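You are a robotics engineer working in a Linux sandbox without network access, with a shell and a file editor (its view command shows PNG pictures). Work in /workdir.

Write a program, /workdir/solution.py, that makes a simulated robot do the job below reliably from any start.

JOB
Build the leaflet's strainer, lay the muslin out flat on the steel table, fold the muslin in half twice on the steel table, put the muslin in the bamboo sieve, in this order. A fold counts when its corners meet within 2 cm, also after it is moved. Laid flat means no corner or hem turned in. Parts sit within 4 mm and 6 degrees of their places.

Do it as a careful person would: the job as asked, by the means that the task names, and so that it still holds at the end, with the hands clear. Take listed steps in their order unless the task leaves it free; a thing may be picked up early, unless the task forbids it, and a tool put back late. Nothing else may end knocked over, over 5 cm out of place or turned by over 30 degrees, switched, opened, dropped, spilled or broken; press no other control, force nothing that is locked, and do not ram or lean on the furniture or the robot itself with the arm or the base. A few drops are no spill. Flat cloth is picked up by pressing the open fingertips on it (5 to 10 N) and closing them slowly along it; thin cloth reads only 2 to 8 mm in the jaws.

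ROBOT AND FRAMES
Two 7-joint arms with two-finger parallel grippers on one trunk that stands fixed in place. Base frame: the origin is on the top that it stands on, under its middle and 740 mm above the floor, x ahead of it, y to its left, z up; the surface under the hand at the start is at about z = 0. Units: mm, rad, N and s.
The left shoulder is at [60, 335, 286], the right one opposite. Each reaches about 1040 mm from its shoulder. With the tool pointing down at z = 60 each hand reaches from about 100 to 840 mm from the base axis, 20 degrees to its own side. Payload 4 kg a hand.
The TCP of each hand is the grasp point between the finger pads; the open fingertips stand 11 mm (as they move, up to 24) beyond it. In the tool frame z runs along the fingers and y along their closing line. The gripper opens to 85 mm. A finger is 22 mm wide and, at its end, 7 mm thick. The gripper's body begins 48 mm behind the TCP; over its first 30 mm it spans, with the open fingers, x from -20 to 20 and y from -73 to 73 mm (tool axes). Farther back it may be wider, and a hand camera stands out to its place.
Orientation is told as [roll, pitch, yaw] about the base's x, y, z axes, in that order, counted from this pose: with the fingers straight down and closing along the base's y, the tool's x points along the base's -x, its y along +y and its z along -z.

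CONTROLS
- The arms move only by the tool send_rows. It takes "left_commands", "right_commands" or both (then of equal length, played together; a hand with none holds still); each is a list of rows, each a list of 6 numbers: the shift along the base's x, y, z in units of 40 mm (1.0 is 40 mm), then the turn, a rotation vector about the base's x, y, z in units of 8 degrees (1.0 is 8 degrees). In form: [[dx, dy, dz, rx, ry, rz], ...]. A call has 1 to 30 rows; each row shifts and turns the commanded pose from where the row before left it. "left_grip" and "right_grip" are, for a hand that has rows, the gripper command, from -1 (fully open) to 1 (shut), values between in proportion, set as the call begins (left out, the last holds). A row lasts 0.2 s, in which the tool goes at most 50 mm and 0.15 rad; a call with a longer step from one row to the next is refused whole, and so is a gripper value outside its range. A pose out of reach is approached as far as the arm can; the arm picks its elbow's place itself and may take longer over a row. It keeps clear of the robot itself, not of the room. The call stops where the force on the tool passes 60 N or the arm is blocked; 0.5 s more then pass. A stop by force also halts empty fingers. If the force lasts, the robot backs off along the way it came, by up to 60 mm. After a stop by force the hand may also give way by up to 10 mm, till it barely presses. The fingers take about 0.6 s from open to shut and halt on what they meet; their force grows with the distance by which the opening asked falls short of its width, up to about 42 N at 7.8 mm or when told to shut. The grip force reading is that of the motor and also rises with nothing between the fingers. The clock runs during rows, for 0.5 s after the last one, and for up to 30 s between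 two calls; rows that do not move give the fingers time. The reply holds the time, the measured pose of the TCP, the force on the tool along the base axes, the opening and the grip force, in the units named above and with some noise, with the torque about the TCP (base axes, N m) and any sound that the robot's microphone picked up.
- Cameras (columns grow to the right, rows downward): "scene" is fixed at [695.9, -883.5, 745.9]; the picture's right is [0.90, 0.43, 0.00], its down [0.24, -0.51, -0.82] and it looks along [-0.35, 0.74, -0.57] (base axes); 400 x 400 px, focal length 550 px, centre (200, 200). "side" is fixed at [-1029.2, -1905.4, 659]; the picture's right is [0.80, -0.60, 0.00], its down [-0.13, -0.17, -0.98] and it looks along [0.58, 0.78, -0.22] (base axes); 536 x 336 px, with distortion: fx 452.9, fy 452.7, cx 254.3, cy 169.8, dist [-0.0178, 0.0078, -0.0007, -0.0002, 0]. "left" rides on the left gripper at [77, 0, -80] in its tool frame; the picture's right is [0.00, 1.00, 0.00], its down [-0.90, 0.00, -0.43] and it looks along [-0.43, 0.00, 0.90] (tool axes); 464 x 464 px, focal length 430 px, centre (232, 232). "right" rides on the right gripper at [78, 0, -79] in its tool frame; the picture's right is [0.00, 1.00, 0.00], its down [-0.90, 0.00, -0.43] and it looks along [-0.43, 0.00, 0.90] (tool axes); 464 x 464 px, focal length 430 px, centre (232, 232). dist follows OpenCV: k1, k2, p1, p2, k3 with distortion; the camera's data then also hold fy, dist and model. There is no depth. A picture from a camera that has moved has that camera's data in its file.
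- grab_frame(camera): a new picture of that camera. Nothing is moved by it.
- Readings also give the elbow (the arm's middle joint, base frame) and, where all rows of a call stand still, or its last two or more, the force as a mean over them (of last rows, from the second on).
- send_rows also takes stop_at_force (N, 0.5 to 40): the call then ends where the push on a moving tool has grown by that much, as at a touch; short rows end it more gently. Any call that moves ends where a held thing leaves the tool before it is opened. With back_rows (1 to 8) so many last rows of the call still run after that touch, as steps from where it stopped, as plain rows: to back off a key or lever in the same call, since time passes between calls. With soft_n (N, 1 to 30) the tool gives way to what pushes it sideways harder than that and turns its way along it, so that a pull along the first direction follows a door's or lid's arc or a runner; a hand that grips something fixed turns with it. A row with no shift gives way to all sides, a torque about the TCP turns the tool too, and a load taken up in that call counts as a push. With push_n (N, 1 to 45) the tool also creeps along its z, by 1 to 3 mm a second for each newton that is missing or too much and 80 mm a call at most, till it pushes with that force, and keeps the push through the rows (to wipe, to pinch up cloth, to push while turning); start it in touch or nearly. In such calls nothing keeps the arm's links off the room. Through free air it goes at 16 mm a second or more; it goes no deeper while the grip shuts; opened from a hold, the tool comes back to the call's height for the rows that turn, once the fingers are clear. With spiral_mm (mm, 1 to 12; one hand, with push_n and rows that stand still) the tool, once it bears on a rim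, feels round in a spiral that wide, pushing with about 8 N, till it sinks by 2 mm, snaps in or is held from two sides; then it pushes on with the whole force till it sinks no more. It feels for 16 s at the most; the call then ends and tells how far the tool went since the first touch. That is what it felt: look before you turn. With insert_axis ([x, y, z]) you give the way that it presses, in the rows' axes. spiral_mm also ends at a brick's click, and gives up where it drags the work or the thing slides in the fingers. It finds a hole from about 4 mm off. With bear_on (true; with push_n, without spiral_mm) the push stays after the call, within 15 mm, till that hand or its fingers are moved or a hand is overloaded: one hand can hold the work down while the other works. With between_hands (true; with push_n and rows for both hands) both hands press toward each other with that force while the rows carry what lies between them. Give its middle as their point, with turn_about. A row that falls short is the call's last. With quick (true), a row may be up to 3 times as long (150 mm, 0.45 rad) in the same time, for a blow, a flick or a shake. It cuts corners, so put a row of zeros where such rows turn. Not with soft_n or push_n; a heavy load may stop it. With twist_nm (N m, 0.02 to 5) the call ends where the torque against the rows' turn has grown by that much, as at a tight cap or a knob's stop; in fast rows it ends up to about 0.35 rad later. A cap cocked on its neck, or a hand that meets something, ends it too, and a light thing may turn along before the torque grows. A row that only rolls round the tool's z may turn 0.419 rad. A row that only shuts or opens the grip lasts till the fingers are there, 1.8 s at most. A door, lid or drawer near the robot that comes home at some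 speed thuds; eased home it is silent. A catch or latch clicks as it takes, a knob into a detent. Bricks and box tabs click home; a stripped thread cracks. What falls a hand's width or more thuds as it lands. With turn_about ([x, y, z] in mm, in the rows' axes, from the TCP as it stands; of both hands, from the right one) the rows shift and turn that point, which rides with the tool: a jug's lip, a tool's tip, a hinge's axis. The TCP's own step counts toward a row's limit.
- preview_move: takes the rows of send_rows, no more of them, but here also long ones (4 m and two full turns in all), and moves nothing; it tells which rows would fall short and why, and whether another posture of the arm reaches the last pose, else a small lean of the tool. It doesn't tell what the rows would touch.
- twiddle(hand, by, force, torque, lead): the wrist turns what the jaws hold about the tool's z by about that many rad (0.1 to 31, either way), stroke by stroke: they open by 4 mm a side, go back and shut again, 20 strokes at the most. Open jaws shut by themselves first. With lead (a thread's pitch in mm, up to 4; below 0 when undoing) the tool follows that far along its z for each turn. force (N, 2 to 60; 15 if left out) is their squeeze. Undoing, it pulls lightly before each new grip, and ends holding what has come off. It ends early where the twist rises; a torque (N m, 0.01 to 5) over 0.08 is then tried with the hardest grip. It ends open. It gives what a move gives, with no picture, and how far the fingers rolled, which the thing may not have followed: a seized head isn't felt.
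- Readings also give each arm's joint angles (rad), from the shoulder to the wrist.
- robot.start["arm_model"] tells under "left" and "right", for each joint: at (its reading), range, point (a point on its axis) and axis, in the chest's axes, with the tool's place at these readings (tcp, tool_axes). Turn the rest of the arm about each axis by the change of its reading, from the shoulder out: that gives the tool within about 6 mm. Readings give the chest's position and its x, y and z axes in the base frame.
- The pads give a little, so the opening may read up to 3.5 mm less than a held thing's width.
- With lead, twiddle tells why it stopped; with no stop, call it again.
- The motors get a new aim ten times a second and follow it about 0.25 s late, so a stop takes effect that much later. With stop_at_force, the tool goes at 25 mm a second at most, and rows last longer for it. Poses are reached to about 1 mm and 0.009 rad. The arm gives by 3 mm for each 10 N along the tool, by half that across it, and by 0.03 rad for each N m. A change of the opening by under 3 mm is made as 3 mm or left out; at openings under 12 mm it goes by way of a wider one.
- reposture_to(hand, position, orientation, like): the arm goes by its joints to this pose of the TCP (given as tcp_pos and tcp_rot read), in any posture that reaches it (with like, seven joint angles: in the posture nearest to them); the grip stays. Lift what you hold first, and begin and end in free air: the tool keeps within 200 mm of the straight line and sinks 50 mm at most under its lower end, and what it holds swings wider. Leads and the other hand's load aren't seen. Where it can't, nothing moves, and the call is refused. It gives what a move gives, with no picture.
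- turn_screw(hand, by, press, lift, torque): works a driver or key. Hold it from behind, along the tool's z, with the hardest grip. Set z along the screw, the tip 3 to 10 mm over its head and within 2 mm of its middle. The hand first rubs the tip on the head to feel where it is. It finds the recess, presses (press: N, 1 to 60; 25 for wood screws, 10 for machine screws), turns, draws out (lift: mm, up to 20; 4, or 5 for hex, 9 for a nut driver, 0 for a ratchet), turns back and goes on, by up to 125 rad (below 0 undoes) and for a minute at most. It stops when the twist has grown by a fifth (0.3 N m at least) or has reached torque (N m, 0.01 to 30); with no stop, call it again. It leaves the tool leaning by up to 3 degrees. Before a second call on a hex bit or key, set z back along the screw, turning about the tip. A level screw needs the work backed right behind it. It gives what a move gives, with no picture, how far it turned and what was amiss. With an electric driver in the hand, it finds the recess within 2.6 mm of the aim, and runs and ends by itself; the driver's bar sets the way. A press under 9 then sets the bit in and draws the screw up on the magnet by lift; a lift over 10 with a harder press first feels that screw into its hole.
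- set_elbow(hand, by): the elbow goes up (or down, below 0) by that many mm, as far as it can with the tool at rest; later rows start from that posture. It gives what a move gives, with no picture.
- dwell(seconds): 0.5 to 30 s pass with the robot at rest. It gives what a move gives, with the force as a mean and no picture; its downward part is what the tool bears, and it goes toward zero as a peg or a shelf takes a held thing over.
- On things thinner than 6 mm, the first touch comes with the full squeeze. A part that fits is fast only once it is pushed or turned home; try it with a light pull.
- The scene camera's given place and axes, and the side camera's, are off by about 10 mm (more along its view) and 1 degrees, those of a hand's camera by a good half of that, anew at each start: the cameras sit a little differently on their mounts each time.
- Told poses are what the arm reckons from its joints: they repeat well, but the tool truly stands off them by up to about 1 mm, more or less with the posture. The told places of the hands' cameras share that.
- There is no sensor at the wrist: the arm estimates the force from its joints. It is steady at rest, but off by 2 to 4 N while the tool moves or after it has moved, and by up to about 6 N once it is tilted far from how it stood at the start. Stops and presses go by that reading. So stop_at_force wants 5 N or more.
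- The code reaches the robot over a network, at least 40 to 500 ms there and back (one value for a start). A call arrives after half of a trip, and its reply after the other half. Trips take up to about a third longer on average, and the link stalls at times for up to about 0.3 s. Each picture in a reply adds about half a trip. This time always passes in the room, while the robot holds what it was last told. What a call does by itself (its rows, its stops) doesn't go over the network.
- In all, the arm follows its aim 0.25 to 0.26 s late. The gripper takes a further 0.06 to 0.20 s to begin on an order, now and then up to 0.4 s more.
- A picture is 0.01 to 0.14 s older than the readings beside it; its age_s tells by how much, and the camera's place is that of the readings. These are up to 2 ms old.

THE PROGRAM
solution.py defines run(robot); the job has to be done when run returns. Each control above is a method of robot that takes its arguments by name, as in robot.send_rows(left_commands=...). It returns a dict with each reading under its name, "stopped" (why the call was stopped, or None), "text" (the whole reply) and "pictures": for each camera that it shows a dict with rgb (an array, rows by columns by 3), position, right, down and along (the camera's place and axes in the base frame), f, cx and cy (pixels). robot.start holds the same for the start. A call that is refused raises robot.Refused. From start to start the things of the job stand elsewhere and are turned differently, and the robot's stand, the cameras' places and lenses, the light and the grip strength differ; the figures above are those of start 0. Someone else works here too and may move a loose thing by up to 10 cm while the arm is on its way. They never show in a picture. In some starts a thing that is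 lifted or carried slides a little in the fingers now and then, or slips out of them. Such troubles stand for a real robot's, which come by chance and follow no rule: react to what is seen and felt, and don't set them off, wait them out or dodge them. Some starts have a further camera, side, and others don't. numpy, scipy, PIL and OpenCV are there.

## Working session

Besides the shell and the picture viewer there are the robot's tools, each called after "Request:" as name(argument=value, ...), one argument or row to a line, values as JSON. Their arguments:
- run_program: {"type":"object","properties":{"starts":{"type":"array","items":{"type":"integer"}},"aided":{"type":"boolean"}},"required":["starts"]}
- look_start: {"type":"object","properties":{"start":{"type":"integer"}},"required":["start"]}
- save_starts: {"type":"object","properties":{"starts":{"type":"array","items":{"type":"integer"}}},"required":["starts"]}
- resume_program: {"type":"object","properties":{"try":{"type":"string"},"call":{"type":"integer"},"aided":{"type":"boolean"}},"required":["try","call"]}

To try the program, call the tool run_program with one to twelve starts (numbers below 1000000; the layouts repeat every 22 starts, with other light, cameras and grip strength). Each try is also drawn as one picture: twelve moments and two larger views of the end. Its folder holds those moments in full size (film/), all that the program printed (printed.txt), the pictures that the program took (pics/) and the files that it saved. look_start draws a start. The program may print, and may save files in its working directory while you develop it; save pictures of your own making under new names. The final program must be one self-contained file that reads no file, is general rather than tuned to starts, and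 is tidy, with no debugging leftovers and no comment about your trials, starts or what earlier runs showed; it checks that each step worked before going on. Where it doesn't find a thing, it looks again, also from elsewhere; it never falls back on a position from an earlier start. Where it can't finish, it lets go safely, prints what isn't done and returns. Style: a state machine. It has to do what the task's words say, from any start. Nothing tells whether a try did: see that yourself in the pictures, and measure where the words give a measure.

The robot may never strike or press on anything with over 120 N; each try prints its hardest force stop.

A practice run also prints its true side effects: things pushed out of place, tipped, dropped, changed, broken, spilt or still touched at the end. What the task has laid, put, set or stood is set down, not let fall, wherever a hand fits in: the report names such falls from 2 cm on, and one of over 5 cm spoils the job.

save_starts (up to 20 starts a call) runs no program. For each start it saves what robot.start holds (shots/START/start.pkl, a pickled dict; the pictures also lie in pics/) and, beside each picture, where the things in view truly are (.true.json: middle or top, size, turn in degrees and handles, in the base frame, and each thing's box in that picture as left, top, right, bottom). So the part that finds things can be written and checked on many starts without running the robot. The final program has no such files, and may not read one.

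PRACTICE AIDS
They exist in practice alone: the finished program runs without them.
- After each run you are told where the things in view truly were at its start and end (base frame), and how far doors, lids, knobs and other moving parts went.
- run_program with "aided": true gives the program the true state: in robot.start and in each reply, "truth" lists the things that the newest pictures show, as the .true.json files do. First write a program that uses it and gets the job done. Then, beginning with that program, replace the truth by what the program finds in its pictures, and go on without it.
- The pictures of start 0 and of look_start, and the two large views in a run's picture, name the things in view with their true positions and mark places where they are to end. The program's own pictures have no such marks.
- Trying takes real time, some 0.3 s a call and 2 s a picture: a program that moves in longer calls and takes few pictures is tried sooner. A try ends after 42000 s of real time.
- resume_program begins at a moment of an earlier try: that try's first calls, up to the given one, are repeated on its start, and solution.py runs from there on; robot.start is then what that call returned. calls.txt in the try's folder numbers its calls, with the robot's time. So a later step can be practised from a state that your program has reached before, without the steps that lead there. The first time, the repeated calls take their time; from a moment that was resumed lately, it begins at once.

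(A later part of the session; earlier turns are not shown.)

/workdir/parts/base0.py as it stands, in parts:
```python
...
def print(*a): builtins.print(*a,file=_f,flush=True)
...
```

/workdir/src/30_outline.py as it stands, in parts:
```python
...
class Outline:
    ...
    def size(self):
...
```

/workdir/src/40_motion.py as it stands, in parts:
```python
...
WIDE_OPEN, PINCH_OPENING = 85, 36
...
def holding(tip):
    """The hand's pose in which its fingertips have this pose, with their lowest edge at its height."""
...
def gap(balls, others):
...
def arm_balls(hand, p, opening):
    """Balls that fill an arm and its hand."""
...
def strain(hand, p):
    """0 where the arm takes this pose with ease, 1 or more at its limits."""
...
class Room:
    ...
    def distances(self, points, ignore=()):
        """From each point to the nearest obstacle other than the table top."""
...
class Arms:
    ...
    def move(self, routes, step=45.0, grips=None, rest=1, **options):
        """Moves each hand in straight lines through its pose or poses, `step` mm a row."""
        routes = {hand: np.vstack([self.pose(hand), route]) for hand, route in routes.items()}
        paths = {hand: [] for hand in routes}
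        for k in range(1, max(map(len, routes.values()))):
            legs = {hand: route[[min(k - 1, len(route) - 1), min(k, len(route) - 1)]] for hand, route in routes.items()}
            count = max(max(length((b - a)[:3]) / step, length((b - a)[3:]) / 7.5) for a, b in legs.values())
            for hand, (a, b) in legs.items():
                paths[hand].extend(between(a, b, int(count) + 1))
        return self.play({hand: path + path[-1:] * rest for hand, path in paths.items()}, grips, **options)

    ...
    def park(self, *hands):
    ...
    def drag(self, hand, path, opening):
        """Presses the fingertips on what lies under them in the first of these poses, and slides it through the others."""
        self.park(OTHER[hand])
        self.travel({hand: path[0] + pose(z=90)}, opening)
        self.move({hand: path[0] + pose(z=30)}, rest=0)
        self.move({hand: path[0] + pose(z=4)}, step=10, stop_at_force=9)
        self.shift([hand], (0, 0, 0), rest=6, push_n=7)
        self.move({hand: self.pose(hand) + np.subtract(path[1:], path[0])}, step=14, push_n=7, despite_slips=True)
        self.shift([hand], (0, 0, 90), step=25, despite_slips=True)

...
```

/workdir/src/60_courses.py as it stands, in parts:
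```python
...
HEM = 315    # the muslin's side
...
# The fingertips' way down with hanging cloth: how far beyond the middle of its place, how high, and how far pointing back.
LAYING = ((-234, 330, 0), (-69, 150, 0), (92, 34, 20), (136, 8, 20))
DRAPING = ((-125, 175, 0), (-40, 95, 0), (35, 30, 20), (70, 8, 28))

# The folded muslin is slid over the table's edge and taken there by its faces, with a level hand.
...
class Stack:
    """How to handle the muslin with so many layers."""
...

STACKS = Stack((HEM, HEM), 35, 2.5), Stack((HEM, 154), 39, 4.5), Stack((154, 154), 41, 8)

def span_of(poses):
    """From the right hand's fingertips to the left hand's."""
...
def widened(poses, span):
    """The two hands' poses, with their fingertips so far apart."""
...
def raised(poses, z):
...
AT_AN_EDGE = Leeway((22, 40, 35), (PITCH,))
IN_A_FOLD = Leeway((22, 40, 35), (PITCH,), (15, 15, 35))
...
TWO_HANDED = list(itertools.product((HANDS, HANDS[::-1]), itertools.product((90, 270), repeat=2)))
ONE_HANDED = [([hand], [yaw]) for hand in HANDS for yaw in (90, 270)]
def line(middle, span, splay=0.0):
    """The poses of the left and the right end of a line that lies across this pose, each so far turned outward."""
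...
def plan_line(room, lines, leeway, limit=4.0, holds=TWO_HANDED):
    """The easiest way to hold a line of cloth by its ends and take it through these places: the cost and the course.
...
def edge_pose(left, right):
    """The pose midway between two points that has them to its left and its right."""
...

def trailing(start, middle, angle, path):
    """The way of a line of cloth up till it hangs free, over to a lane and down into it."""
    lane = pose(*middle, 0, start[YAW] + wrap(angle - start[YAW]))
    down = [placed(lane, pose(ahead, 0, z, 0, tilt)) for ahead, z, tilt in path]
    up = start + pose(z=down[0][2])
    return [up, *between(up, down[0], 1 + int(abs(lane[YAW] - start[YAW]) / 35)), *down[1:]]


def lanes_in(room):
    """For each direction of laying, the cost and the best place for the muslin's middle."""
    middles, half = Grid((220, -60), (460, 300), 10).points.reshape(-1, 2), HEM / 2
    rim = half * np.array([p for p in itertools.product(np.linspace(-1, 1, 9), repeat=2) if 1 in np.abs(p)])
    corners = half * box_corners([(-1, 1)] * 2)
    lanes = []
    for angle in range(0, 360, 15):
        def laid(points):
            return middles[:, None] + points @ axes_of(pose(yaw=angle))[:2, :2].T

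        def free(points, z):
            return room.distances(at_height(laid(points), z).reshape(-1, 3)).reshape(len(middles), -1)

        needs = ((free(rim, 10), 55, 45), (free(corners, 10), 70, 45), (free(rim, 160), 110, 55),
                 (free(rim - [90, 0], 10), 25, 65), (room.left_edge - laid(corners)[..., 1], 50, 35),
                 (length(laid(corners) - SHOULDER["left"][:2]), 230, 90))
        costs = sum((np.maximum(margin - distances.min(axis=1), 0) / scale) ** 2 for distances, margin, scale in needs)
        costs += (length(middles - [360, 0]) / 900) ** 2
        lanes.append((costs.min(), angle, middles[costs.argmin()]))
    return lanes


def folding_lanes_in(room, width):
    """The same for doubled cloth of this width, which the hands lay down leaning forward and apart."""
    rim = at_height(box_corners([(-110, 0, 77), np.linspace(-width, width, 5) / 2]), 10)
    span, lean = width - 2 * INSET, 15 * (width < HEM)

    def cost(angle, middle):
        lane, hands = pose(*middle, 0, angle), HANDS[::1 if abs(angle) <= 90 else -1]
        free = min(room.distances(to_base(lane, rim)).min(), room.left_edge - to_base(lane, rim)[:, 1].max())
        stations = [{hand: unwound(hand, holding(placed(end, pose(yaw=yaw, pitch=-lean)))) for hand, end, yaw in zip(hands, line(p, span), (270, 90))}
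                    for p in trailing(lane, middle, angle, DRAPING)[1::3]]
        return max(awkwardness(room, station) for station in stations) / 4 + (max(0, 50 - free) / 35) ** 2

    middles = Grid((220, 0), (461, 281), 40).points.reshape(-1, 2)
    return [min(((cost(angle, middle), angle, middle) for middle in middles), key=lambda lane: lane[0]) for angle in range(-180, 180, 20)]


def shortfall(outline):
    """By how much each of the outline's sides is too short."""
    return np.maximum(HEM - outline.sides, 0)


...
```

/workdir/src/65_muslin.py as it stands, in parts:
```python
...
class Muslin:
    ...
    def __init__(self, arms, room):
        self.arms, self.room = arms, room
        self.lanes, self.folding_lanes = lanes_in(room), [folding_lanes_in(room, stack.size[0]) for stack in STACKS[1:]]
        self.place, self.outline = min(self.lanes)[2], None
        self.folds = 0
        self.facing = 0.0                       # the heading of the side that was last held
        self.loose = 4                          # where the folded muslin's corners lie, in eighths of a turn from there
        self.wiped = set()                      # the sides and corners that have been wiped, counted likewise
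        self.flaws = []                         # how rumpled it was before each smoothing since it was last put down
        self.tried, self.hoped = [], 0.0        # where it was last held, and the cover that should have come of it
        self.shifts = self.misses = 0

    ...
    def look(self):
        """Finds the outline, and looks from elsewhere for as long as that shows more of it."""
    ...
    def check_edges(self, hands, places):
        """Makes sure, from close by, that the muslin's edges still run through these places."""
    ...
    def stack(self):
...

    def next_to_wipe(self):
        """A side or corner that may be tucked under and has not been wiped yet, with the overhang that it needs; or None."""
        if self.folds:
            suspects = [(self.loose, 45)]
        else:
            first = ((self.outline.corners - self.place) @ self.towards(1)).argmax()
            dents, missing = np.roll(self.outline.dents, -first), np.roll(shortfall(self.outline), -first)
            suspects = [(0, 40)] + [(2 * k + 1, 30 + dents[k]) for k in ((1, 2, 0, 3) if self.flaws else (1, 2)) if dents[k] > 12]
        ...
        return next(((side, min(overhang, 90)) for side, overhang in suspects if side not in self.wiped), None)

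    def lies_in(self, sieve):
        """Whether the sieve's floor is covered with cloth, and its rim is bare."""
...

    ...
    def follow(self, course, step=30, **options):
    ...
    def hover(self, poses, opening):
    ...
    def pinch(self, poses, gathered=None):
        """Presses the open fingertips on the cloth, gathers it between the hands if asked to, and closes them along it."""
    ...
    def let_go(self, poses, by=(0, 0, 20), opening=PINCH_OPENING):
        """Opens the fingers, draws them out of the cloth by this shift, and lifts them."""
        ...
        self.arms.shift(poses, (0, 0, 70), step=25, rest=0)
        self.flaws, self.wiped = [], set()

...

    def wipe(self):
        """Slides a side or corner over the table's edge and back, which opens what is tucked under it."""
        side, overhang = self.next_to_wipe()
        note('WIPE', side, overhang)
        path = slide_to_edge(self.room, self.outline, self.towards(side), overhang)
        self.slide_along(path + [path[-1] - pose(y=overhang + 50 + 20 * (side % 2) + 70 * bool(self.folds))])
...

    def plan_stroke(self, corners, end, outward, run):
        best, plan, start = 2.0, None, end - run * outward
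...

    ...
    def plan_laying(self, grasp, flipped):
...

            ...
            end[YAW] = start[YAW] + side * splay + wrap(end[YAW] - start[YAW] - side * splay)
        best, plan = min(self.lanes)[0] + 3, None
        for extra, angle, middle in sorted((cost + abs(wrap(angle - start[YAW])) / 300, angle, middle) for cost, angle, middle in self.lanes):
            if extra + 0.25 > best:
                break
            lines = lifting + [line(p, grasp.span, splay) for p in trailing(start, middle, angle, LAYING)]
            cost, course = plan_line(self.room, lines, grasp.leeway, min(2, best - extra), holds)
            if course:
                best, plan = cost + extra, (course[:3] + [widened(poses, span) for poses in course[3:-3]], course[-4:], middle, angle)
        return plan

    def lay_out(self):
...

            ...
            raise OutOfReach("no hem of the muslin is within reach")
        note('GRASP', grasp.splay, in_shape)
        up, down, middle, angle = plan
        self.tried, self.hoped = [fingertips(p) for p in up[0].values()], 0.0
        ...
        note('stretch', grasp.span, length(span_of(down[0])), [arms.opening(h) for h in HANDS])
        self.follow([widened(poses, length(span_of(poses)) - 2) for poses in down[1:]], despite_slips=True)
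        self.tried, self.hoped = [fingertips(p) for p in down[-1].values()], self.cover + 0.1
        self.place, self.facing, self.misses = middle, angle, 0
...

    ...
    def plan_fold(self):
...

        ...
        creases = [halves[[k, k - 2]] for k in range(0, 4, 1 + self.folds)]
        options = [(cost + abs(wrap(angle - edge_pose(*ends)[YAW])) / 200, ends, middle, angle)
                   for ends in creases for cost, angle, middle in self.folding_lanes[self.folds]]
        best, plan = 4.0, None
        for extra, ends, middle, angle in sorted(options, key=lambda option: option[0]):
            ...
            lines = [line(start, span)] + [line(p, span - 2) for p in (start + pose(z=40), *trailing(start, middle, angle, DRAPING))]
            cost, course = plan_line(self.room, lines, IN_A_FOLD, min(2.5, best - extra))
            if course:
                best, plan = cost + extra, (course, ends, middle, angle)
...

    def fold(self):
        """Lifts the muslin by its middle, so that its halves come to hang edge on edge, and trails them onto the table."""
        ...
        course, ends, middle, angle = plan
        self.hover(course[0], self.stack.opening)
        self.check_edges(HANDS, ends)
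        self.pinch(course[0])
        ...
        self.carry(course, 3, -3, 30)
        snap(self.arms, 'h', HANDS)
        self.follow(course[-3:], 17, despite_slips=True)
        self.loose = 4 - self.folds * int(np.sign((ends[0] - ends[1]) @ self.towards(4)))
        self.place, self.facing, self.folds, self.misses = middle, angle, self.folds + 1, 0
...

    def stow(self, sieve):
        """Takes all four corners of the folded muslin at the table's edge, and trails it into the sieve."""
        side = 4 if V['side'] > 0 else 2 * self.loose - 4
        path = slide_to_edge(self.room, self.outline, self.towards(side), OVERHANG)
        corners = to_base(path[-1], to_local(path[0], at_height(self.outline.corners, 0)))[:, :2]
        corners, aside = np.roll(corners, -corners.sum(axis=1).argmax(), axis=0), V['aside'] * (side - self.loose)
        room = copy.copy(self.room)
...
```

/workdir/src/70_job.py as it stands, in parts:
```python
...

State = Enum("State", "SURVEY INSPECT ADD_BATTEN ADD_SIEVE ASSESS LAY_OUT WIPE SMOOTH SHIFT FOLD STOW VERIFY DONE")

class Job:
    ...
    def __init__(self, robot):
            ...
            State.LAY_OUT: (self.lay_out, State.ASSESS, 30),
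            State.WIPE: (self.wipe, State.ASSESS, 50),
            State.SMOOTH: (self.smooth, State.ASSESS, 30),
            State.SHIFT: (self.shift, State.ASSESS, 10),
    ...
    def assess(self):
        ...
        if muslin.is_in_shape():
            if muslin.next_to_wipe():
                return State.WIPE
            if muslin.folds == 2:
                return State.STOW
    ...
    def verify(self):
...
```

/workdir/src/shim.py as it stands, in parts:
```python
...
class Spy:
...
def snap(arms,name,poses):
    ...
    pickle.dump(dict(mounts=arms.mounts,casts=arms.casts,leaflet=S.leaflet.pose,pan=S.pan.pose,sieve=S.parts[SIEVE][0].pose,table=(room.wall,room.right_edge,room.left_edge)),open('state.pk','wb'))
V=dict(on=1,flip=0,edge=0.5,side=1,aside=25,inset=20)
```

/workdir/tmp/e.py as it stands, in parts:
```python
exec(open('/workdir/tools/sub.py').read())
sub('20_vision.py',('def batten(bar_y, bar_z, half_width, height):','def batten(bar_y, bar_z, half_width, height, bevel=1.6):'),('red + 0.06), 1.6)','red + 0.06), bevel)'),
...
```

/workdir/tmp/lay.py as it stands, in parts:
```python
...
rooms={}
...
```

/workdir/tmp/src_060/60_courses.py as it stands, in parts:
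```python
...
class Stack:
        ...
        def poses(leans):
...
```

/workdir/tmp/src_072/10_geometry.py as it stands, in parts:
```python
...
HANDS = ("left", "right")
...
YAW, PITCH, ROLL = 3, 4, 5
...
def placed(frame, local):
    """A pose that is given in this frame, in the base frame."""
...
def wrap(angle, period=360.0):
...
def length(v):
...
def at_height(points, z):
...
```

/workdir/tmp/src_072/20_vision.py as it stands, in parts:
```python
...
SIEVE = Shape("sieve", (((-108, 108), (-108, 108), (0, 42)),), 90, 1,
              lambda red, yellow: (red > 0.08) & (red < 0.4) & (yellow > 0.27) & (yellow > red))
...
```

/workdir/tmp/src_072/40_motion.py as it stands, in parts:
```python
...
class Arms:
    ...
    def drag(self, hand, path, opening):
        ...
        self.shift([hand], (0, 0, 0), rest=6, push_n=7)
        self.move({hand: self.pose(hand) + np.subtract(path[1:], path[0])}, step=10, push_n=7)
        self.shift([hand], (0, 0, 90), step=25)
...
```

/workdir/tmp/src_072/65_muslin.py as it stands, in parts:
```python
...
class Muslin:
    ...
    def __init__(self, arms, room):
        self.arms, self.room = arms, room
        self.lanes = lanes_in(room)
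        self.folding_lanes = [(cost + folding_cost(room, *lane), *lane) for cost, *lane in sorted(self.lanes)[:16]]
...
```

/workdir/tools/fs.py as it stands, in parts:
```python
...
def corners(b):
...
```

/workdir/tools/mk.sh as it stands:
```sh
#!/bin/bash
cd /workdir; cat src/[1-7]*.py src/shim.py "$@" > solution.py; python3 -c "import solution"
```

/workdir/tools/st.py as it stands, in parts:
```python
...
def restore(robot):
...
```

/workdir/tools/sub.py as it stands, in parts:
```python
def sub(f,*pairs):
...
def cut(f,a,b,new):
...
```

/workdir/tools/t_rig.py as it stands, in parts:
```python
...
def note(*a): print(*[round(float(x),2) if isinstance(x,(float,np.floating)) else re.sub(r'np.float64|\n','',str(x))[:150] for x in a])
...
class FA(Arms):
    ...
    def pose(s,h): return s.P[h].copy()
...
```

Request:
resume_program(
  try="073_start137",
  call=198,
  aided=true,
)

```text
start 137: the program ran to its end; ended at 501 s after 47 calls; force stops 0; side effects: none; picture: runs/074_start137/film.png
truly, at the start (base frame, mm): sieve batten middle [433.0, 271.0, 13.0], turned -93.0 degrees; sieve batten middle [573.0, 263.0, 13.0], turned -107.0 degrees; bamboo sieve middle [277.0, 225.0, 21.0], turned 8.0 degrees; muslin middle [345.0, -60.0, 15.0], its own corners [[461.0, -95.0, 3.0], [402.0, -29.0, 1.0], [254.0, -65.0, 1.0], [276.0, -157.0, 1.0]], 25% lying open; steel table top [320.0, -4.0, 0.0], turned 90.0 degrees; bamboo sieve top [277.0, 225.0, 4.0], turned -172.0 degrees; strainer leaflet middle [576.0, -129.0, 133.0], turned -91.0 degrees; light switch rocker middle [735.0, 200.0, 453.0], turned to 7.0 degrees (shut -7.0, open 7.0); blue syrup pan middle [340.0, -320.0, 38.0], turned 0.0 degrees
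truly, at the end (base frame, mm): sieve batten middle [340.0, -375.0, 79.0], turned 0.0 degrees; sieve batten middle [339.0, -266.0, 79.0], turned -180.0 degrees; bamboo sieve middle [340.0, -320.0, 104.0], turned 0.0 degrees; muslin middle [395.0, 322.0, 6.0], its own corners [[319.0, 393.0, 1.0], [313.0, 385.0, 3.0], [305.0, 377.0, 4.0], [326.0, 386.0, 5.0]], 25% lying open; steel table top [320.0, -4.0, 0.0], turned 90.0 degrees; bamboo sieve top [340.0, -320.0, 87.0], turned -180.0 degrees; light switch rocker middle [735.0, 200.0, 453.0], turned to 7.0 degrees (shut -7.0, open 7.0); strainer leaflet middle [576.0, -129.0, 133.0], turned -91.0 degrees
truly, parts that move: light switch rocker turns from -7 (shut) to 7 (open) degrees: 7 at the start, 7 to 7 on the way, 7 at the end
```

```bash
cd /workdir && cat > tools/lg.sh <<'E'
#!/bin/bash
for d in /workdir/runs/$1*; do echo "== ${d##*/}"; grep -h "${2:-.}" $d/log.txt | sed -E 's/ +/ /g; s/, /,/g' | cut -c1-${3:-200}; done
E
chmod +x tools/lg.sh; tools/lg.sh 074
```

```text
== 074_start137
[3 t430 r803] snap q [[419,370,1],[214,136,10],[207,136,12],[411,368,1]] [7,8,304,309,311,316]
[5 t431 r815] snap Q [[432,361,1],[225,129,11],[220,127,12],[424,360,1]] [5,8,305,310,311,316]
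[7 t434 r840] snap h [[397,383,37],[191,159,28],[183,160,28],[384,389,40]] [8,15,300,304,305,309]
[9 t437 r856] snap p [[414,376,1],[213,136,4],[196,148,2],[407,365,2]] [13,21,300,303,313,315]
[11 t440 r878] snap P [[432,362,1],[225,127,9],[218,126,9],[425,352,2]] [7,12,301,307,313,319]
[13 t443 r904] snap h [[393,388,36],[188,159,29],[178,161,28],[379,387,44]] [10,16,298,303,307,313]
[16 t446 r928] snap q [[421,372,1],[216,136,9],[206,136,8],[418,357,2]] [10,15,299,306,313,319]
[18 t448 r940] snap Q [[432,364,1],[225,128,9],[219,125,8],[428,349,2]] [7,16,300,306,314,320]
[20 t451 r967] snap h [[395,387,36],[189,158,28],[177,162,28],[381,385,45]] [13,17,298,303,308,313]
[22 t455 r998] snap o [[550,468,-50],[244,484,-56],[240,488,-52],[542,481,-36]] [7,21,299,303,306,311]
[24 t459 r1023] snap E [[557,392,1],[243,397,5],[239,397,6],[547,388,2]] [4,11,304,308,314,318]
[30 t465 r1038] LOOK 2 0.5 [312.6 155.6 319.7 156.7] [2.7 1.9 8.7 2.5] [396.4 322.8] [([[557,392,1],[243,398,5],[239,398,6],[547,389,2]],13.0,0.5,[4,10,304,308,314,318])]
[30 t465 r1038] F2 0.0 [{'left': ([397.2,323. ,24. ,90. ,0. ,0. ])},{'left': ([397.2,323. ,64. ,90. ,0. ,0. ])},{'left': ([397.2,323. ,199. ,90. ,0. ,0. ])},{'left': ([400.,508.,199.,180.,0.,0.])},{'l
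[34 t480 r1110] pinched [1.9]
[36 t482 r1128] snap h [[399,394,32],[359,397,34],[358,411,46],[406,390,42]] [13,18,40,47,48,53]
[38 t487 r1152] snap o [[330,531,-65],[330,460,-59],[316,467,-48],[336,536,-51]] [16,19,68,71,72,77]
[40 t492 r1186] snap e [[319,392,1],[313,385,3],[305,377,4],[326,385,5]] [9,11,11,13,21,22]
[45 t501 r1198] ! reposture_to []
[47 t501 r1199] LOOK 2 0.25 [148. 162.1 170.2 153. ] [13.5 10.3 5.8 15.3] [394.9 323.3] [([[319,393,1],[313,385,3],[305,377,4],[326,386,5]],24.0,0.25,[10,11,11,13,21,23])]
```

```bash
cd /workdir && python3 tools/pk.py 3 1 runs/074_start137/p0{36,38,40,46,47}.pkl && cp tmp/v.png tmp/v1.png && python3 tools/ort.py 2 130 0.55 '074*:1'
```

```text
(no output)
```

View /workdir/tmp/v1.png

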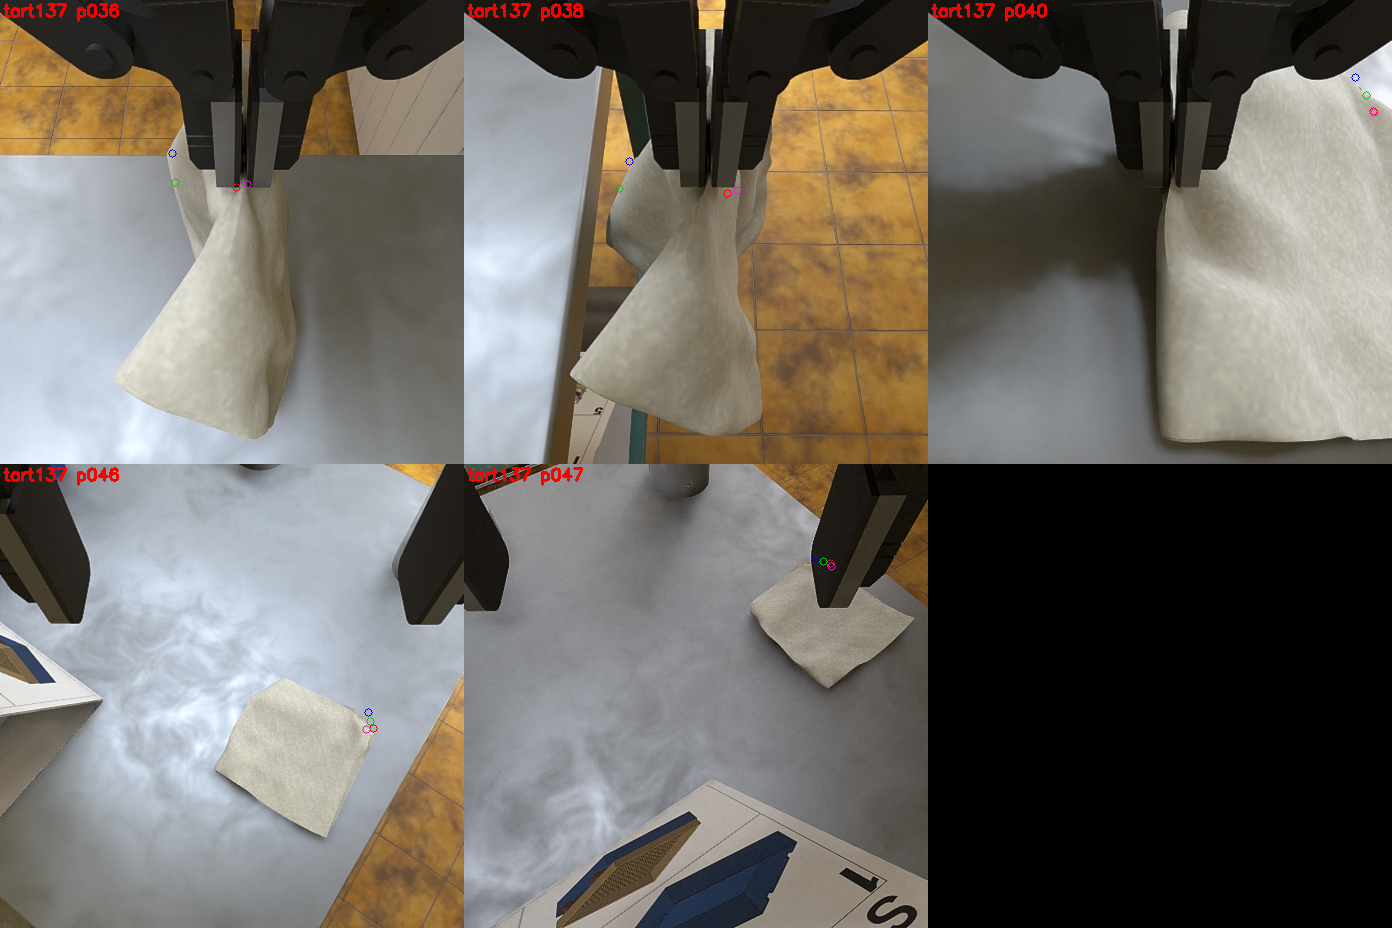

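View /workdir/tmp/v.png

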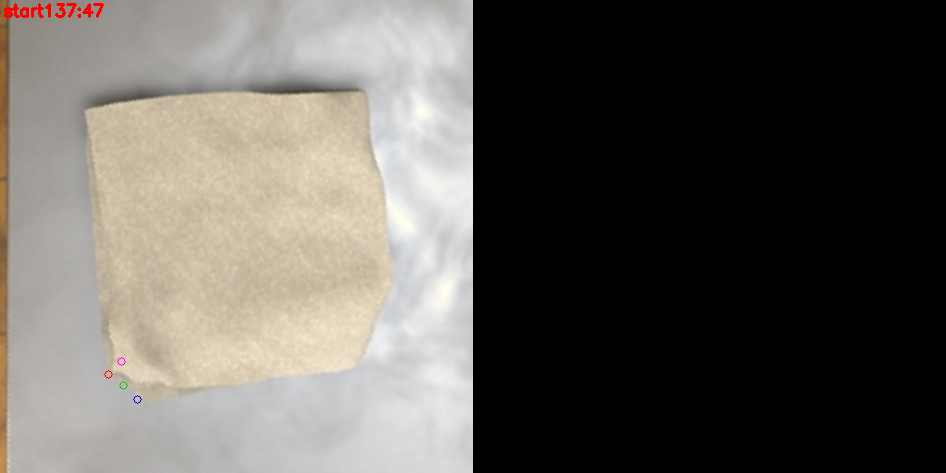

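```bash
cd /workdir && cp -r src tmp/src_073 && cat > tmp/e1.py <<'E'
__name__='x'; exec(open('/workdir/tmp/lay.py').read())
def parts(room,poses):
    o=[];B=[]
    for hand,p in poses.items():
        balls = arm_balls(hand, p, PINCH_OPENING); radii = balls[:, 3]; B.append(balls)
        free=room.distances(balls[:, :3])-radii
        o.append(f'{hand[0]} s{strain(hand,p):.1f} f{free.min():.0f}#{free.argmin()}')
    return ' '.join(o)+f' gap{gap(*B):.0f}'
for k in (0,5,1):
    r=rooms[k]
    for name,path,span,x in (('lay',((-30,330,45),(-30,245,45),(120,100,30),(300,34,20),(345,8,20)),259,330),('f2',((-45,175,45),(-45,85,45),(60,40,35),(195,8,28)),110,400)):
        for hands in (HANDS,HANDS[::-1]):
            lane=pose(x,r.left_edge,0,-90)
            lines=[line(placed(lane,pose(a,0,z,0,t)),span) for a,z,t in path]
            res=[(plan_line(r,lines,AT_AN_EDGE,20,[h]),h) for h in TWO_HANDED if h[0]==hands]
            (c,course),h=min(res,key=lambda q:q[0][0])
            print(k,name,h,round(c,2))
            for q in course or []: print('     ',[q[h][3:].round().tolist() for h in HANDS],parts(r,q))
E
time python3 tmp/e1.py
```

```text
0 lay (('left', 'right'), (270, 270)) 3.44
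      [[180.0, 12.0, -45.0], [180.0, 0.0, -45.0]] l s0.0 f97#20 r s0.0 f54#17 gap2
      [[180.0, 6.0, -39.0], [186.0, 0.0, -45.0]] l s0.0 f91#20 r s0.0 f31#1 gap36
      [[180.0, 6.0, -24.0], [186.0, 0.0, -30.0]] l s0.0 f73#20 r s0.0 f57#20 gap74
      [[180.0, 6.0, -14.0], [186.0, 0.0, -20.0]] l s0.0 f48#20 r s0.0 f67#20 gap75
      [[180.0, 6.0, -14.0], [186.0, 0.0, -20.0]] l s0.0 f46#20 r s0.0 f63#20 gap75
0 lay (('right', 'left'), (90, 270)) 0.14
      [[180.0, -6.0, -45.0], [360.0, -12.0, 45.0]] r s0.3 f51#20 l s0.5 f62#2 gap38
      [[180.0, -12.0, -45.0], [360.0, -6.0, 45.0]] r s0.0 f60#20 l s0.3 f42#1 gap38
      [[180.0, -6.0, -30.0], [360.0, 0.0, 30.0]] r s0.0 f55#20 l s0.0 f83#1 gap53
      [[180.0, -6.0, -20.0], [360.0, 0.0, 20.0]] r s0.0 f42#20 l s0.0 f62#20 gap52
      [[180.0, -6.0, -20.0], [360.0, 0.0, 20.0]] r s0.2 f43#20 l s0.0 f48#20 gap52
0 f2 (('left', 'right'), (270, 90)) 0.48
      [[180.0, -18.0, -45.0], [360.0, -18.0, 45.0]] l s0.0 f59#20 r s0.0 f47#20 gap27
      [[180.0, -18.0, -45.0], [360.0, -18.0, 45.0]] l s0.0 f46#20 r s0.0 f64#20 gap33
      [[180.0, -18.0, -35.0], [360.0, -18.0, 35.0]] l s0.0 f55#20 r s0.0 f53#20 gap42
      [[180.0, -12.0, -28.0], [360.0, -18.0, 28.0]] l s0.0 f57#11 r s0.0 f41#20 gap34
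0 f2 (('right', 'left'), (270, 90)) 1.19
      [[-0.0, -18.0, 45.0], [180.0, -12.0, -45.0]] r s0.8 f86#20 l s0.5 f94#20 gap22
      [[6.0, -24.0, 51.0], [186.0, -18.0, -57.0]] r s0.4 f96#20 l s0.5 f49#20 gap35
      [[6.0, -24.0, 41.0], [186.0, -12.0, -41.0]] r s0.0 f85#20 l s0.0 f45#20 gap37
      [[6.0, -24.0, 34.0], [186.0, -12.0, -34.0]] r s0.0 f44#11 l s0.0 f44#20 gap43
5 lay (('left', 'right'), (270, 270)) 5.07
      [[180.0, 6.0, -45.0], [180.0, 0.0, -45.0]] l s0.0 f96#20 r s0.0 f48#20 gap-5
      [[174.0, 12.0, -39.0], [180.0, 0.0, -51.0]] l s0.0 f98#20 r s0.0 f33#1 gap37
      [[174.0, 6.0, -24.0], [180.0, 0.0, -36.0]] l s0.0 f78#20 r s0.0 f49#1 gap78
      [[174.0, 6.0, -14.0], [180.0, 0.0, -26.0]] l s0.0 f33#0 r s0.0 f62#20 gap80
      [[174.0, 12.0, -14.0], [180.0, 0.0, -26.0]] l s0.0 f26#0 r s0.0 f57#20 gap68
5 lay (('right', 'left'), (90, 90)) 2.61
      [[-0.0, 12.0, 45.0], [360.0, -12.0, 45.0]] r s1.2 f78#20 l s0.5 f78#2 gap29
      [[-0.0, 12.0, 51.0], [360.0, -6.0, 51.0]] r s0.3 f70#20 l s0.5 f26#0 gap53
      [[0.0, 12.0, 36.0], [360.0, -6.0, 36.0]] r s0.0 f57#20 l s0.1 f43#0 gap40
      [[0.0, 6.0, 26.0], [360.0, -6.0, 26.0]] r s0.0 f42#20 l s0.0 f61#20 gap64
      [[0.0, 6.0, 26.0], [360.0, -6.0, 26.0]] r s0.1 f25#10 l s0.0 f46#20 gap67
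5 f2 (('left', 'right'), (270, 90)) 0.68
      [[180.0, -18.0, -45.0], [360.0, -12.0, 45.0]] l s0.0 f61#20 r s0.0 f63#20 gap22
      [[186.0, -18.0, -39.0], [360.0, -12.0, 45.0]] l s0.0 f44#20 r s0.0 f75#20 gap35
      [[186.0, -18.0, -29.0], [360.0, -12.0, 35.0]] l s0.0 f50#20 r s0.0 f63#20 gap40
      [[186.0, -18.0, -22.0], [360.0, -12.0, 28.0]] l s0.0 f36#6 r s0.0 f48#20 gap42
5 f2 (('right', 'left'), (270, 90)) 5.1
      [[-0.0, -18.0, 45.0], [180.0, 0.0, -45.0]] r s1.0 f90#20 l s1.0 f87#15 gap4
      [[12.0, -12.0, 33.0], [192.0, 6.0, -57.0]] r s0.5 f95#20 l s0.7 f81#20 gap32
      [[12.0, -6.0, 23.0], [192.0, 0.0, -47.0]] r s0.0 f70#6 l s0.4 f74#20 gap33
      [[6.0, -6.0, 16.0], [192.0, 0.0, -40.0]] r s0.0 f26#11 l s0.0 f65#20 gap32
1 lay (('left', 'right'), (270, 270)) 8.6
      [[180.0, 6.0, -45.0], [180.0, -6.0, -45.0]] l s0.0 f97#20 r s0.7 f56#18 gap-17
      [[180.0, 6.0, -39.0], [180.0, -12.0, -51.0]] l s0.0 f93#20 r s0.0 f55#20 gap34
      [[180.0, 6.0, -24.0], [180.0, -6.0, -36.0]] l s0.0 f78#20 r s0.0 f36#1 gap69
      [[180.0, 18.0, -14.0], [180.0, 0.0, -26.0]] l s0.0 f16#14 r s0.0 f55#20 gap58
      [[168.0, 30.0, -8.0], [180.0, 0.0, -26.0]] l s0.0 f10#10 r s0.0 f53#20 gap35
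1 lay (('right', 'left'), (270, 90)) 4.33
      [[-0.0, -0.0, 45.0], [180.0, 36.0, -45.0]] r s1.0 f75#20 l s1.1 f63#0 gap16
      [[6.0, 6.0, 45.0], [180.0, 18.0, -57.0]] r s0.3 f75#20 l s0.8 f47#7 gap58
      [[18.0, 6.0, 30.0], [186.0, 12.0, -36.0]] r s0.0 f67#20 l s0.7 f31#0 gap40
      [[6.0, 0.0, 20.0], [174.0, 18.0, -32.0]] r s0.0 f14#14 l s0.0 f74#20 gap36
      [[-6.0, -6.0, 20.0], [162.0, 18.0, -20.0]] r s0.0 f8#14 l s0.0 f54#7 gap39
1 f2 (('left', 'right'), (270, 90)) 1.67
      [[180.0, -18.0, -45.0], [360.0, -12.0, 45.0]] l s0.0 f62#20 r s0.4 f79#20 gap13
      [[180.0, -18.0, -39.0], [360.0, -18.0, 51.0]] l s0.0 f44#20 r s0.0 f79#19 gap36
      [[180.0, -12.0, -29.0], [360.0, -18.0, 41.0]] l s0.0 f45#20 r s0.0 f71#20 gap33
      [[180.0, -12.0, -16.0], [360.0, -12.0, 34.0]] l s0.0 f28#11 r s0.0 f56#20 gap32
1 f2 (('right', 'left'), (270, 90)) 10.73
      [[-0.0, -18.0, 45.0], [180.0, 18.0, -45.0]] r s1.2 f93#20 l s1.2 f86#15 gap-11
      [[12.0, -18.0, 45.0], [192.0, 18.0, -69.0]] r s0.7 f36#6 l s0.7 f64#20 gap27
      [[6.0, -12.0, 41.0], [192.0, 18.0, -59.0]] r s0.0 f35#6 l s0.4 f52#20 gap21
      [[0.0, -18.0, 28.0], [186.0, 24.0, -40.0]] r s0.0 f23#12 l s0.7 f53#20 gap13
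real	0m3.814s
user	0m3.965s
sys	0m0.052s
```

```bash
cd /workdir && cat > tmp/ed.py <<'E'
exec(open('/workdir/tools/sub.py').read())
sub('40_motion.py',("length((b - a)[3:]) / 7.5)","length((b - a)[3:]) / max(7.5, step / 6))"),
 ("step=14, push_n=7","step=10, push_n=7"))
sub('60_courses.py',
("""LAYING = ((-234, 330, 0), (-69, 150, 0), (92, 34, 20), (136, 8, 20))
DRAPING = ((-125, 175, 0), (-40, 95, 0), (35, 30, 20), (70, 8, 28))
""","""SWINGING = ((-234, 330, 0), (-234, 305, 0), (-110, 272, 0), (0, 185, 5), (70, 75, 15), (136, 8, 20))
LAYING = ((-230, 330, 45), (-230, 250, 45), (-150, 185, 38), (-69, 120, 30), (92, 34, 20), (136, 8, 20))
DRAPING = ((-170, 175, 45), (-170, 85, 45), (-65, 40, 35), (70, 8, 28))
"""),
("Stack((HEM, 154), 39, 4.5)","Stack((HEM, 154), 50, 4.5)"),
("""        lanes.append((costs.min(), angle, middles[costs.argmin()]))
    return lanes
""","""        lanes.append((costs.min(), angle, middles[costs.argmin()], SWINGING))
    if V['lay'] == 'edge':
        for x in (290, 320, 350, 380):
            middle = np.array([x, room.left_edge - 200])
            free = room.distances(at_height(middle + rim, 10)).min()
            if free > 12:
                lanes.append((x / 1e5 - 1.5 + (max(0, 45 - free) / 45) ** 2, 270, middle, LAYING))
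    return lanes
"""))
cut('60_courses.py','def folding_lanes_in','def shortfall','')
sub('65_muslin.py',
("self.lanes, self.folding_lanes = lanes_in(room), [folding_lanes_in(room, stack.size[0]) for stack in STACKS[1:]]","self.lanes = lanes_in(room)"),
("        self.wiped = set()                      # the sides and corners that have been wiped, counted likewise\n",""),
("self.flaws, self.wiped = [], set()","self.flaws = []"),
("min(self.lanes)[0] + 3, None","max(0, min(self.lanes)[0]) + 3, None"),
("for extra, angle, middle in sorted((cost + abs(wrap(angle - start[YAW])) / 300, angle, middle) for cost, angle, middle in self.lanes):",
 "for extra, angle, middle, path in sorted((cost + abs(wrap(lane[0] - start[YAW])) / 300, *lane) for cost, *lane in self.lanes):"),
("trailing(start, middle, angle, LAYING)","trailing(start, middle, angle, path)"),
("course[3:-3]], course[-4:], middle, angle)","course[3:-5]], course[-6:], middle, angle, path is SWINGING)"),
("""        note('GRASP', grasp.splay, in_shape)
        up, down, middle, angle = plan""","""        up, down, middle, angle, quick = plan
        note('GRASP', grasp.splay, in_shape, 'quick' * quick, angle, middle)"""),
("""        self.follow([widened(poses, length(span_of(poses)) - 2) for poses in down[1:]], despite_slips=True)
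""","""        down = [widened(poses, length(span_of(poses)) - 2) for poses in down[1:]]
        if quick:
            self.follow(down[:1], rest=3, despite_slips=True)
            self.follow(down[1:-1], 145, quick=True, despite_slips=True)
        self.follow(down[-quick:], despite_slips=True)
"""),
("""        options = [(cost + abs(wrap(angle - edge_pose(*ends)[YAW])) / 200, ends, middle, angle)
                   for ends in creases for cost, angle, middle in self.folding_lanes[self.folds]]
""","""        options = [(abs(wrap(270 - edge_pose(*ends)[YAW])) / 400, ends, np.array([x, self.room.left_edge - 125]), 270)
                   for ends in creases for x in (400, 440)]
"""),
("""            cost, course = plan_line(self.room, lines, IN_A_FOLD, min(2.5, best - extra))
""","""            one = self.folds and V['one']
            if one:
                lines = [[((a + b) / 2) * [1, 1, 1, 1, a[2] < 60, 1]] for a, b in lines]
            cost, course = plan_line(self.room, lines, IN_A_FOLD, min(2.5, best - extra), ONE_HANDED[:2] if one else TWO_HANDED)
"""),
("""        self.hover(course[0], self.stack.opening)
        self.check_edges(HANDS, ends)""","""        self.arms.park(*set(HANDS) - set(course[0]))
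        self.hover(course[0], self.stack.opening)
        self.check_edges(course[0], ends[:2 * len(course[0]) - 2])"""),
("""        snap(self.arms, 'h', HANDS)
        self.follow(course[-3:], 17, despite_slips=True)
""","""        snap(self.arms, 'h', ['left'])
        self.follow(course[-3:], 17, despite_slips=True)
        for _ in range(V['again'] * self.folds):
            snap(self.arms, 'd', ['left'])
            self.follow([raised(course[-2], 120), course[-4]], despite_slips=True)
            self.follow(course[-3:], 17, despite_slips=True)
"""),
("side = 4 if V['side'] > 0 else 2 * self.loose - 4","side = [0, 4, 2 * self.loose - 4][V['side']]"),
("V['aside'] * (side - self.loose)","V['aside'] * (side - self.loose) * bool(side)"),
)
cut('65_muslin.py','    def next_to_wipe','    def lies_in','')
cut('65_muslin.py','    def wipe(self)','    def plan_stroke','')
sub('70_job.py',("LAY_OUT WIPE","LAY_OUT"),("            State.WIPE: (self.wipe, State.ASSESS, 50),\n",""),
("""            if muslin.next_to_wipe():
                return State.WIPE
""",""),("""    def wipe(self):
        self.muslin.wipe()
        return State.ASSESS

""",""))
sub('shim.py',("inset=20)","inset=20,lay='edge',one=0,again=0)"))
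E
python3 tmp/ed.py && python3 tools/st.py 074_start137:30 && cat > tmp/r.py <<'E'
def run(robot):
  try:
    job=restore(Spy(robot)); M=job.muslin; arms=M.arms
    M.folds=1; M.facing=270; M.place=np.array([400,M.room.left_edge-120]); V.update(again=1)
    M.look(); M.fold(); M.look(); M.stow(job.strainer.parts[SIEVE][0]); job.verify()
  except Exception as e: note(traceback.format_exc()); print('EXC',e)
E
tools/mk.sh tmp/st.py tmp/r.py; cat tools/t_rig.py
```

```text
# dry run of solution.py's muslin actions on logged pictures, with arms that just arrive
import sys,os,glob,time,pickle
os.chdir('/workdir/tmp')
src=open('/workdir/tools/lib.py').read().replace("for f in sorted(glob.glob('/workdir/src/[1-8]*.py'))","for f in ['/workdir/solution.py']")
exec(src)
def note(*a): print(*[round(float(x),2) if isinstance(x,(float,np.floating)) else re.sub(r'np.float64|\n','',str(x))[:150] for x in a])
RNG=np.random.default_rng(int(sys.argv[3]) if len(sys.argv)>3 else 0)
d=glob.glob(f'/workdir/runs/{sys.argv[1]}')[0]; room=room_of(d)
class FR:
    def grab_frame(s,**k): pass
class FA(Arms):
    def __init__(s): s.room=room; s.P=dict(PARKED); s.readings={'stopped':None}; s.robot=FR(); s.rows=0
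    def pose(s,h): return s.P[h].copy()
    def opening(s,h): return 2
    def force(s,h): return np.zeros(3)
    def play(s,paths,*a,**k): s.P.update({h:p[-1] for h,p in paths.items()}); s.rows+=max(map(len,paths.values()))+4; return False
    def travel(s,goals,opening=None): s.move(s.route(goals,opening))
    def look(s,h): return VS[h=='right']
L=[l for l in open(d+'/log.txt') if ' LOOK ' in l]; files=sorted(glob.glob(d+'/p*.pkl')); M=Muslin(FA(),room)
for a in sys.argv[2].split(','):
    j,f,act=a.split(':'); l=L[int(j)]; n=int(l[1:].split()[0]); k=int(l.split('LOOK ')[1].split()[0])
    VS=[loadc(x,room) for x in [x for x in files if int(x.split('/p')[-1][:-4])<=n][-k:]]
    M.outline=find_cloth(VS,room); M.place=M.outline.middle; M.folds=int(f); M.loose=4-(M.folds==2); M.wiped=set(); M.misses=1; M.facing=heading(M.outline.corners[2]-M.outline.corners[1]); M.flaws=[]; t=time.time(); M.arms.rows=0
    getattr(M,act)(*[room.things[2]]*(act=='stow')); print('--',act,'cpu',round(time.time()-t),'robot',M.arms.rows//5)
```

Request:
resume_program(
  try="074_start137",
  call=30,
  aided=true,
)

```text
start 137: the program ran to its end; ended at 74 s after 9 calls; force stops 0; side effects: none; picture: runs/075_start137/film.png
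truly, at the start (base frame, mm): sieve batten middle [433.0, 271.0, 13.0], turned -93.0 degrees; sieve batten middle [573.0, 263.0, 13.0], turned -107.0 degrees; bamboo sieve middle [277.0, 225.0, 21.0], turned 8.0 degrees; muslin middle [345.0, -60.0, 15.0], its own corners [[461.0, -95.0, 3.0], [402.0, -29.0, 1.0], [254.0, -65.0, 1.0], [276.0, -157.0, 1.0]], 25% lying open; steel table top [320.0, -4.0, 0.0], turned 90.0 degrees; bamboo sieve top [277.0, 225.0, 4.0], turned -172.0 degrees; strainer leaflet middle [576.0, -129.0, 133.0], turned -91.0 degrees; light switch rocker middle [735.0, 200.0, 453.0], turned to 7.0 degrees (shut -7.0, open 7.0); blue syrup pan middle [340.0, -320.0, 38.0], turned 0.0 degrees
truly, at the end (base frame, mm): sieve batten middle [433.0, 271.0, 13.0], turned -93.0 degrees; sieve batten middle [573.0, 263.0, 13.0], turned -107.0 degrees; bamboo sieve middle [277.0, 225.0, 21.0], turned 8.0 degrees; muslin middle [345.0, -60.0, 15.0], its own corners [[461.0, -95.0, 3.0], [402.0, -29.0, 1.0], [254.0, -65.0, 1.0], [276.0, -157.0, 1.0]], 25% lying open; steel table top [320.0, -4.0, 0.0], turned 90.0 degrees; bamboo sieve top [277.0, 225.0, 4.0], turned -172.0 degrees; strainer leaflet middle [576.0, -129.0, 133.0], turned -91.0 degrees
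truly, parts that move: light switch rocker turns from -7 (shut) to 7 (open) degrees: 7 at the start, 7 to 7 on the way, 7 at the end
EXC the muslin's edge is not where it was
```

```bash
cd /workdir && tools/lg.sh 075 . 230
```

```text
== 075_start137
[6 t68 r61] LOOK 4 0.51 [237.2 214. 237.8 214.2] [11.7 4.4 3.9 2.7] [267.4 225. ] [([[461,-95,3],[402,-29,1],[254,-65,1],[276,-157,1]],52.0,0.25,[89,95,152,180,195,209])]
[6 t68 r62] FOLD 1 1.12 ([([278.6,24. ,0. ]),([278.6,30. ,0. ])],[([180.,24.,-28.]),([180.,30.,-28.])],(([[251.3,330.5],[283.3,118.8]]),([440.,323.]),270))
[9 t74 r68] hems [(0.50),(0.80),(0.80),None,None,None]
[9 t74 r68] hems [None,None,None,None,(10.40),None]
[9 t74 r68] Traceback (most recent call last): File "solution.py",line 2011,in run M.look(); M.fold(); M.look(); M.stow(job.strainer.parts[SIEVE][0]); job.verify() ~~~~~~^^ File "solution.py",line 1784,in fold self.check_edges(cou
```

```bash
cd /workdir && sed -n 226,230p runs/074_start137/calls.txt; python3 tools/st.py 074_start137:228; tools/mk.sh tmp/st.py tmp/r.py
```

```text
226 465.4 s send_rows
227 465.6 s grab_frame
228 465.8 s grab_frame
229 470.3 s send_rows
230 472.1 s send_rows
```

Request:
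resume_program(
  try="074_start137",
  call=228,
  aided=true,
)

```text
start 137: the program ran to its end; ended at 468 s after 3 calls; force stops 0; side effects: none; picture: runs/076_start137/film.png
truly, at the start (base frame, mm): sieve batten middle [433.0, 271.0, 13.0], turned -93.0 degrees; sieve batten middle [573.0, 263.0, 13.0], turned -107.0 degrees; bamboo sieve middle [277.0, 225.0, 21.0], turned 8.0 degrees; muslin middle [345.0, -60.0, 15.0], its own corners [[461.0, -95.0, 3.0], [402.0, -29.0, 1.0], [254.0, -65.0, 1.0], [276.0, -157.0, 1.0]], 25% lying open; steel table top [320.0, -4.0, 0.0], turned 90.0 degrees; bamboo sieve top [277.0, 225.0, 4.0], turned -172.0 degrees; strainer leaflet middle [576.0, -129.0, 133.0], turned -91.0 degrees; light switch rocker middle [735.0, 200.0, 453.0], turned to 7.0 degrees (shut -7.0, open 7.0); blue syrup pan middle [340.0, -320.0, 38.0], turned 0.0 degrees
truly, at the end (base frame, mm): sieve batten middle [340.0, -375.0, 79.0], turned 0.0 degrees; sieve batten middle [339.0, -266.0, 79.0], turned -180.0 degrees; bamboo sieve middle [340.0, -320.0, 104.0], turned 0.0 degrees; muslin middle [398.0, 324.0, 2.0], its own corners [[557.0, 392.0, 1.0], [243.0, 398.0, 5.0], [239.0, 398.0, 6.0], [547.0, 389.0, 2.0]], 50% lying open; steel table top [320.0, -4.0, 0.0], turned 90.0 degrees; bamboo sieve top [340.0, -320.0, 87.0], turned -180.0 degrees; light switch rocker middle [735.0, 200.0, 453.0], turned to 7.0 degrees (shut -7.0, open 7.0); strainer leaflet middle [576.0, -129.0, 133.0], turned -91.0 degrees
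truly, parts that move: light switch rocker turns from -7 (shut) to 7 (open) degrees: 7 at the start, 7 to 7 on the way, 7 at the end
EXC the muslin's middle is out of reach
```

```bash
cd /workdir && tools/lg.sh 076 . 230
```

```text
== 076_start137
[3 t468 r318] LOOK 2 0.5 [313.1 155.8 319.3 156.3] [2.6 2.1 8.6 2.5] [396.2 322.7] [([[557,392,1],[243,398,5],[239,398,6],[547,389,2]],13.0,0.5,[4,10,304,308,314,318])]
[3 t468 r318] FOLD 1 4.0 None
[3 t468 r318] Traceback (most recent call last): File "solution.py",line 2011,in run M.look(); M.fold(); M.look(); M.stow(job.strainer.parts[SIEVE][0]); job.verify() ~~~~~~^^ File "solution.py",line 1780,in fold raise OutOfReach("
```

```bash
cd /workdir && cat > tmp/r.py <<'E'
def run(robot):
  try:
    job=restore(Spy(robot)); M=job.muslin; arms=M.arms
    M.folds=1; M.facing=270; M.place=np.array([400,M.room.left_edge-120]); M.look(); arms.park('right')
    E=pose(400,M.room.left_edge,0,-90)
    P=lambda a,z,t,y=270:{'left':holding(placed(placed(E,pose(a,0,z,0,t)),pose(yaw=y)))}
    p0={'left':holding(pose(*M.outline.corners.mean(axis=0),0,90))}
    M.hover(p0,50); M.pinch(p0); M.follow([raised(p0,175)],20); snap(arms,'h',['left'])
    for name,y,path in (('t0',270,((-60,175,0),(-60,80,0),(60,35,25),(195,8,30))),('t45',270,((-60,175,45),(-60,80,45),(60,35,35),(195,8,30))),
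        ('low0',270,((-70,175,0),(-70,25,0),(10,20,10),(195,8,30))),('low60',270,((-70,175,60),(-70,20,60),(10,14,60),(195,8,45))),
        ('low60r',90,((-70,175,60),(-70,20,60),(10,14,60),(195,8,45))),('t0',270,((-60,175,0),(-60,80,0),(60,35,25),(195,8,30)))):
        c=[P(*q,y) for q in path]
        if name!='t0' or arms.pose('left')[2]<100: arms.move({'left':pose(400,M.room.left_edge-130,199,arms.pose('left')[3])},step=25)
        M.follow(c[:2],40); M.follow(c[2:],17); snap(arms,name,['left'])
    M.let_go(['left'],(0,-20,24),20); M.folds=2; M.look()
  except Exception as e: note(traceback.format_exc()); print('EXC',e)
E
tools/mk.sh tmp/st.py tmp/r.py
```

```text
(no output)
```

Request:
resume_program(
  try="074_start137",
  call=228,
  aided=true,
)

```text
start 137: the program ran to its end; ended at 556 s after 40 calls; force stops 0; side effects: none; picture: runs/077_start137/film.png
truly, at the start (base frame, mm): sieve batten middle [433.0, 271.0, 13.0], turned -93.0 degrees; sieve batten middle [573.0, 263.0, 13.0], turned -107.0 degrees; bamboo sieve middle [277.0, 225.0, 21.0], turned 8.0 degrees; muslin middle [345.0, -60.0, 15.0], its own corners [[461.0, -95.0, 3.0], [402.0, -29.0, 1.0], [254.0, -65.0, 1.0], [276.0, -157.0, 1.0]], 25% lying open; steel table top [320.0, -4.0, 0.0], turned 90.0 degrees; bamboo sieve top [277.0, 225.0, 4.0], turned -172.0 degrees; strainer leaflet middle [576.0, -129.0, 133.0], turned -91.0 degrees; light switch rocker middle [735.0, 200.0, 453.0], turned to 7.0 degrees (shut -7.0, open 7.0); blue syrup pan middle [340.0, -320.0, 38.0], turned 0.0 degrees
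truly, at the end (base frame, mm): sieve batten middle [340.0, -375.0, 79.0], turned 0.0 degrees; sieve batten middle [339.0, -266.0, 79.0], turned -180.0 degrees; bamboo sieve middle [340.0, -320.0, 104.0], turned 0.0 degrees; muslin middle [402.0, 314.0, 6.0], its own corners [[340.0, 396.0, 1.0], [360.0, 391.0, 3.0], [387.0, 389.0, 1.0], [331.0, 385.0, 1.0]], 25% lying open; steel table top [320.0, -4.0, 0.0], turned 90.0 degrees; bamboo sieve top [340.0, -320.0, 87.0], turned -180.0 degrees; light switch rocker middle [735.0, 200.0, 453.0], turned to 7.0 degrees (shut -7.0, open 7.0); strainer leaflet middle [576.0, -129.0, 133.0], turned -91.0 degrees
truly, parts that move: light switch rocker turns from -7 (shut) to 7 (open) degrees: 7 at the start, 7 to 7 on the way, 7 at the end
```

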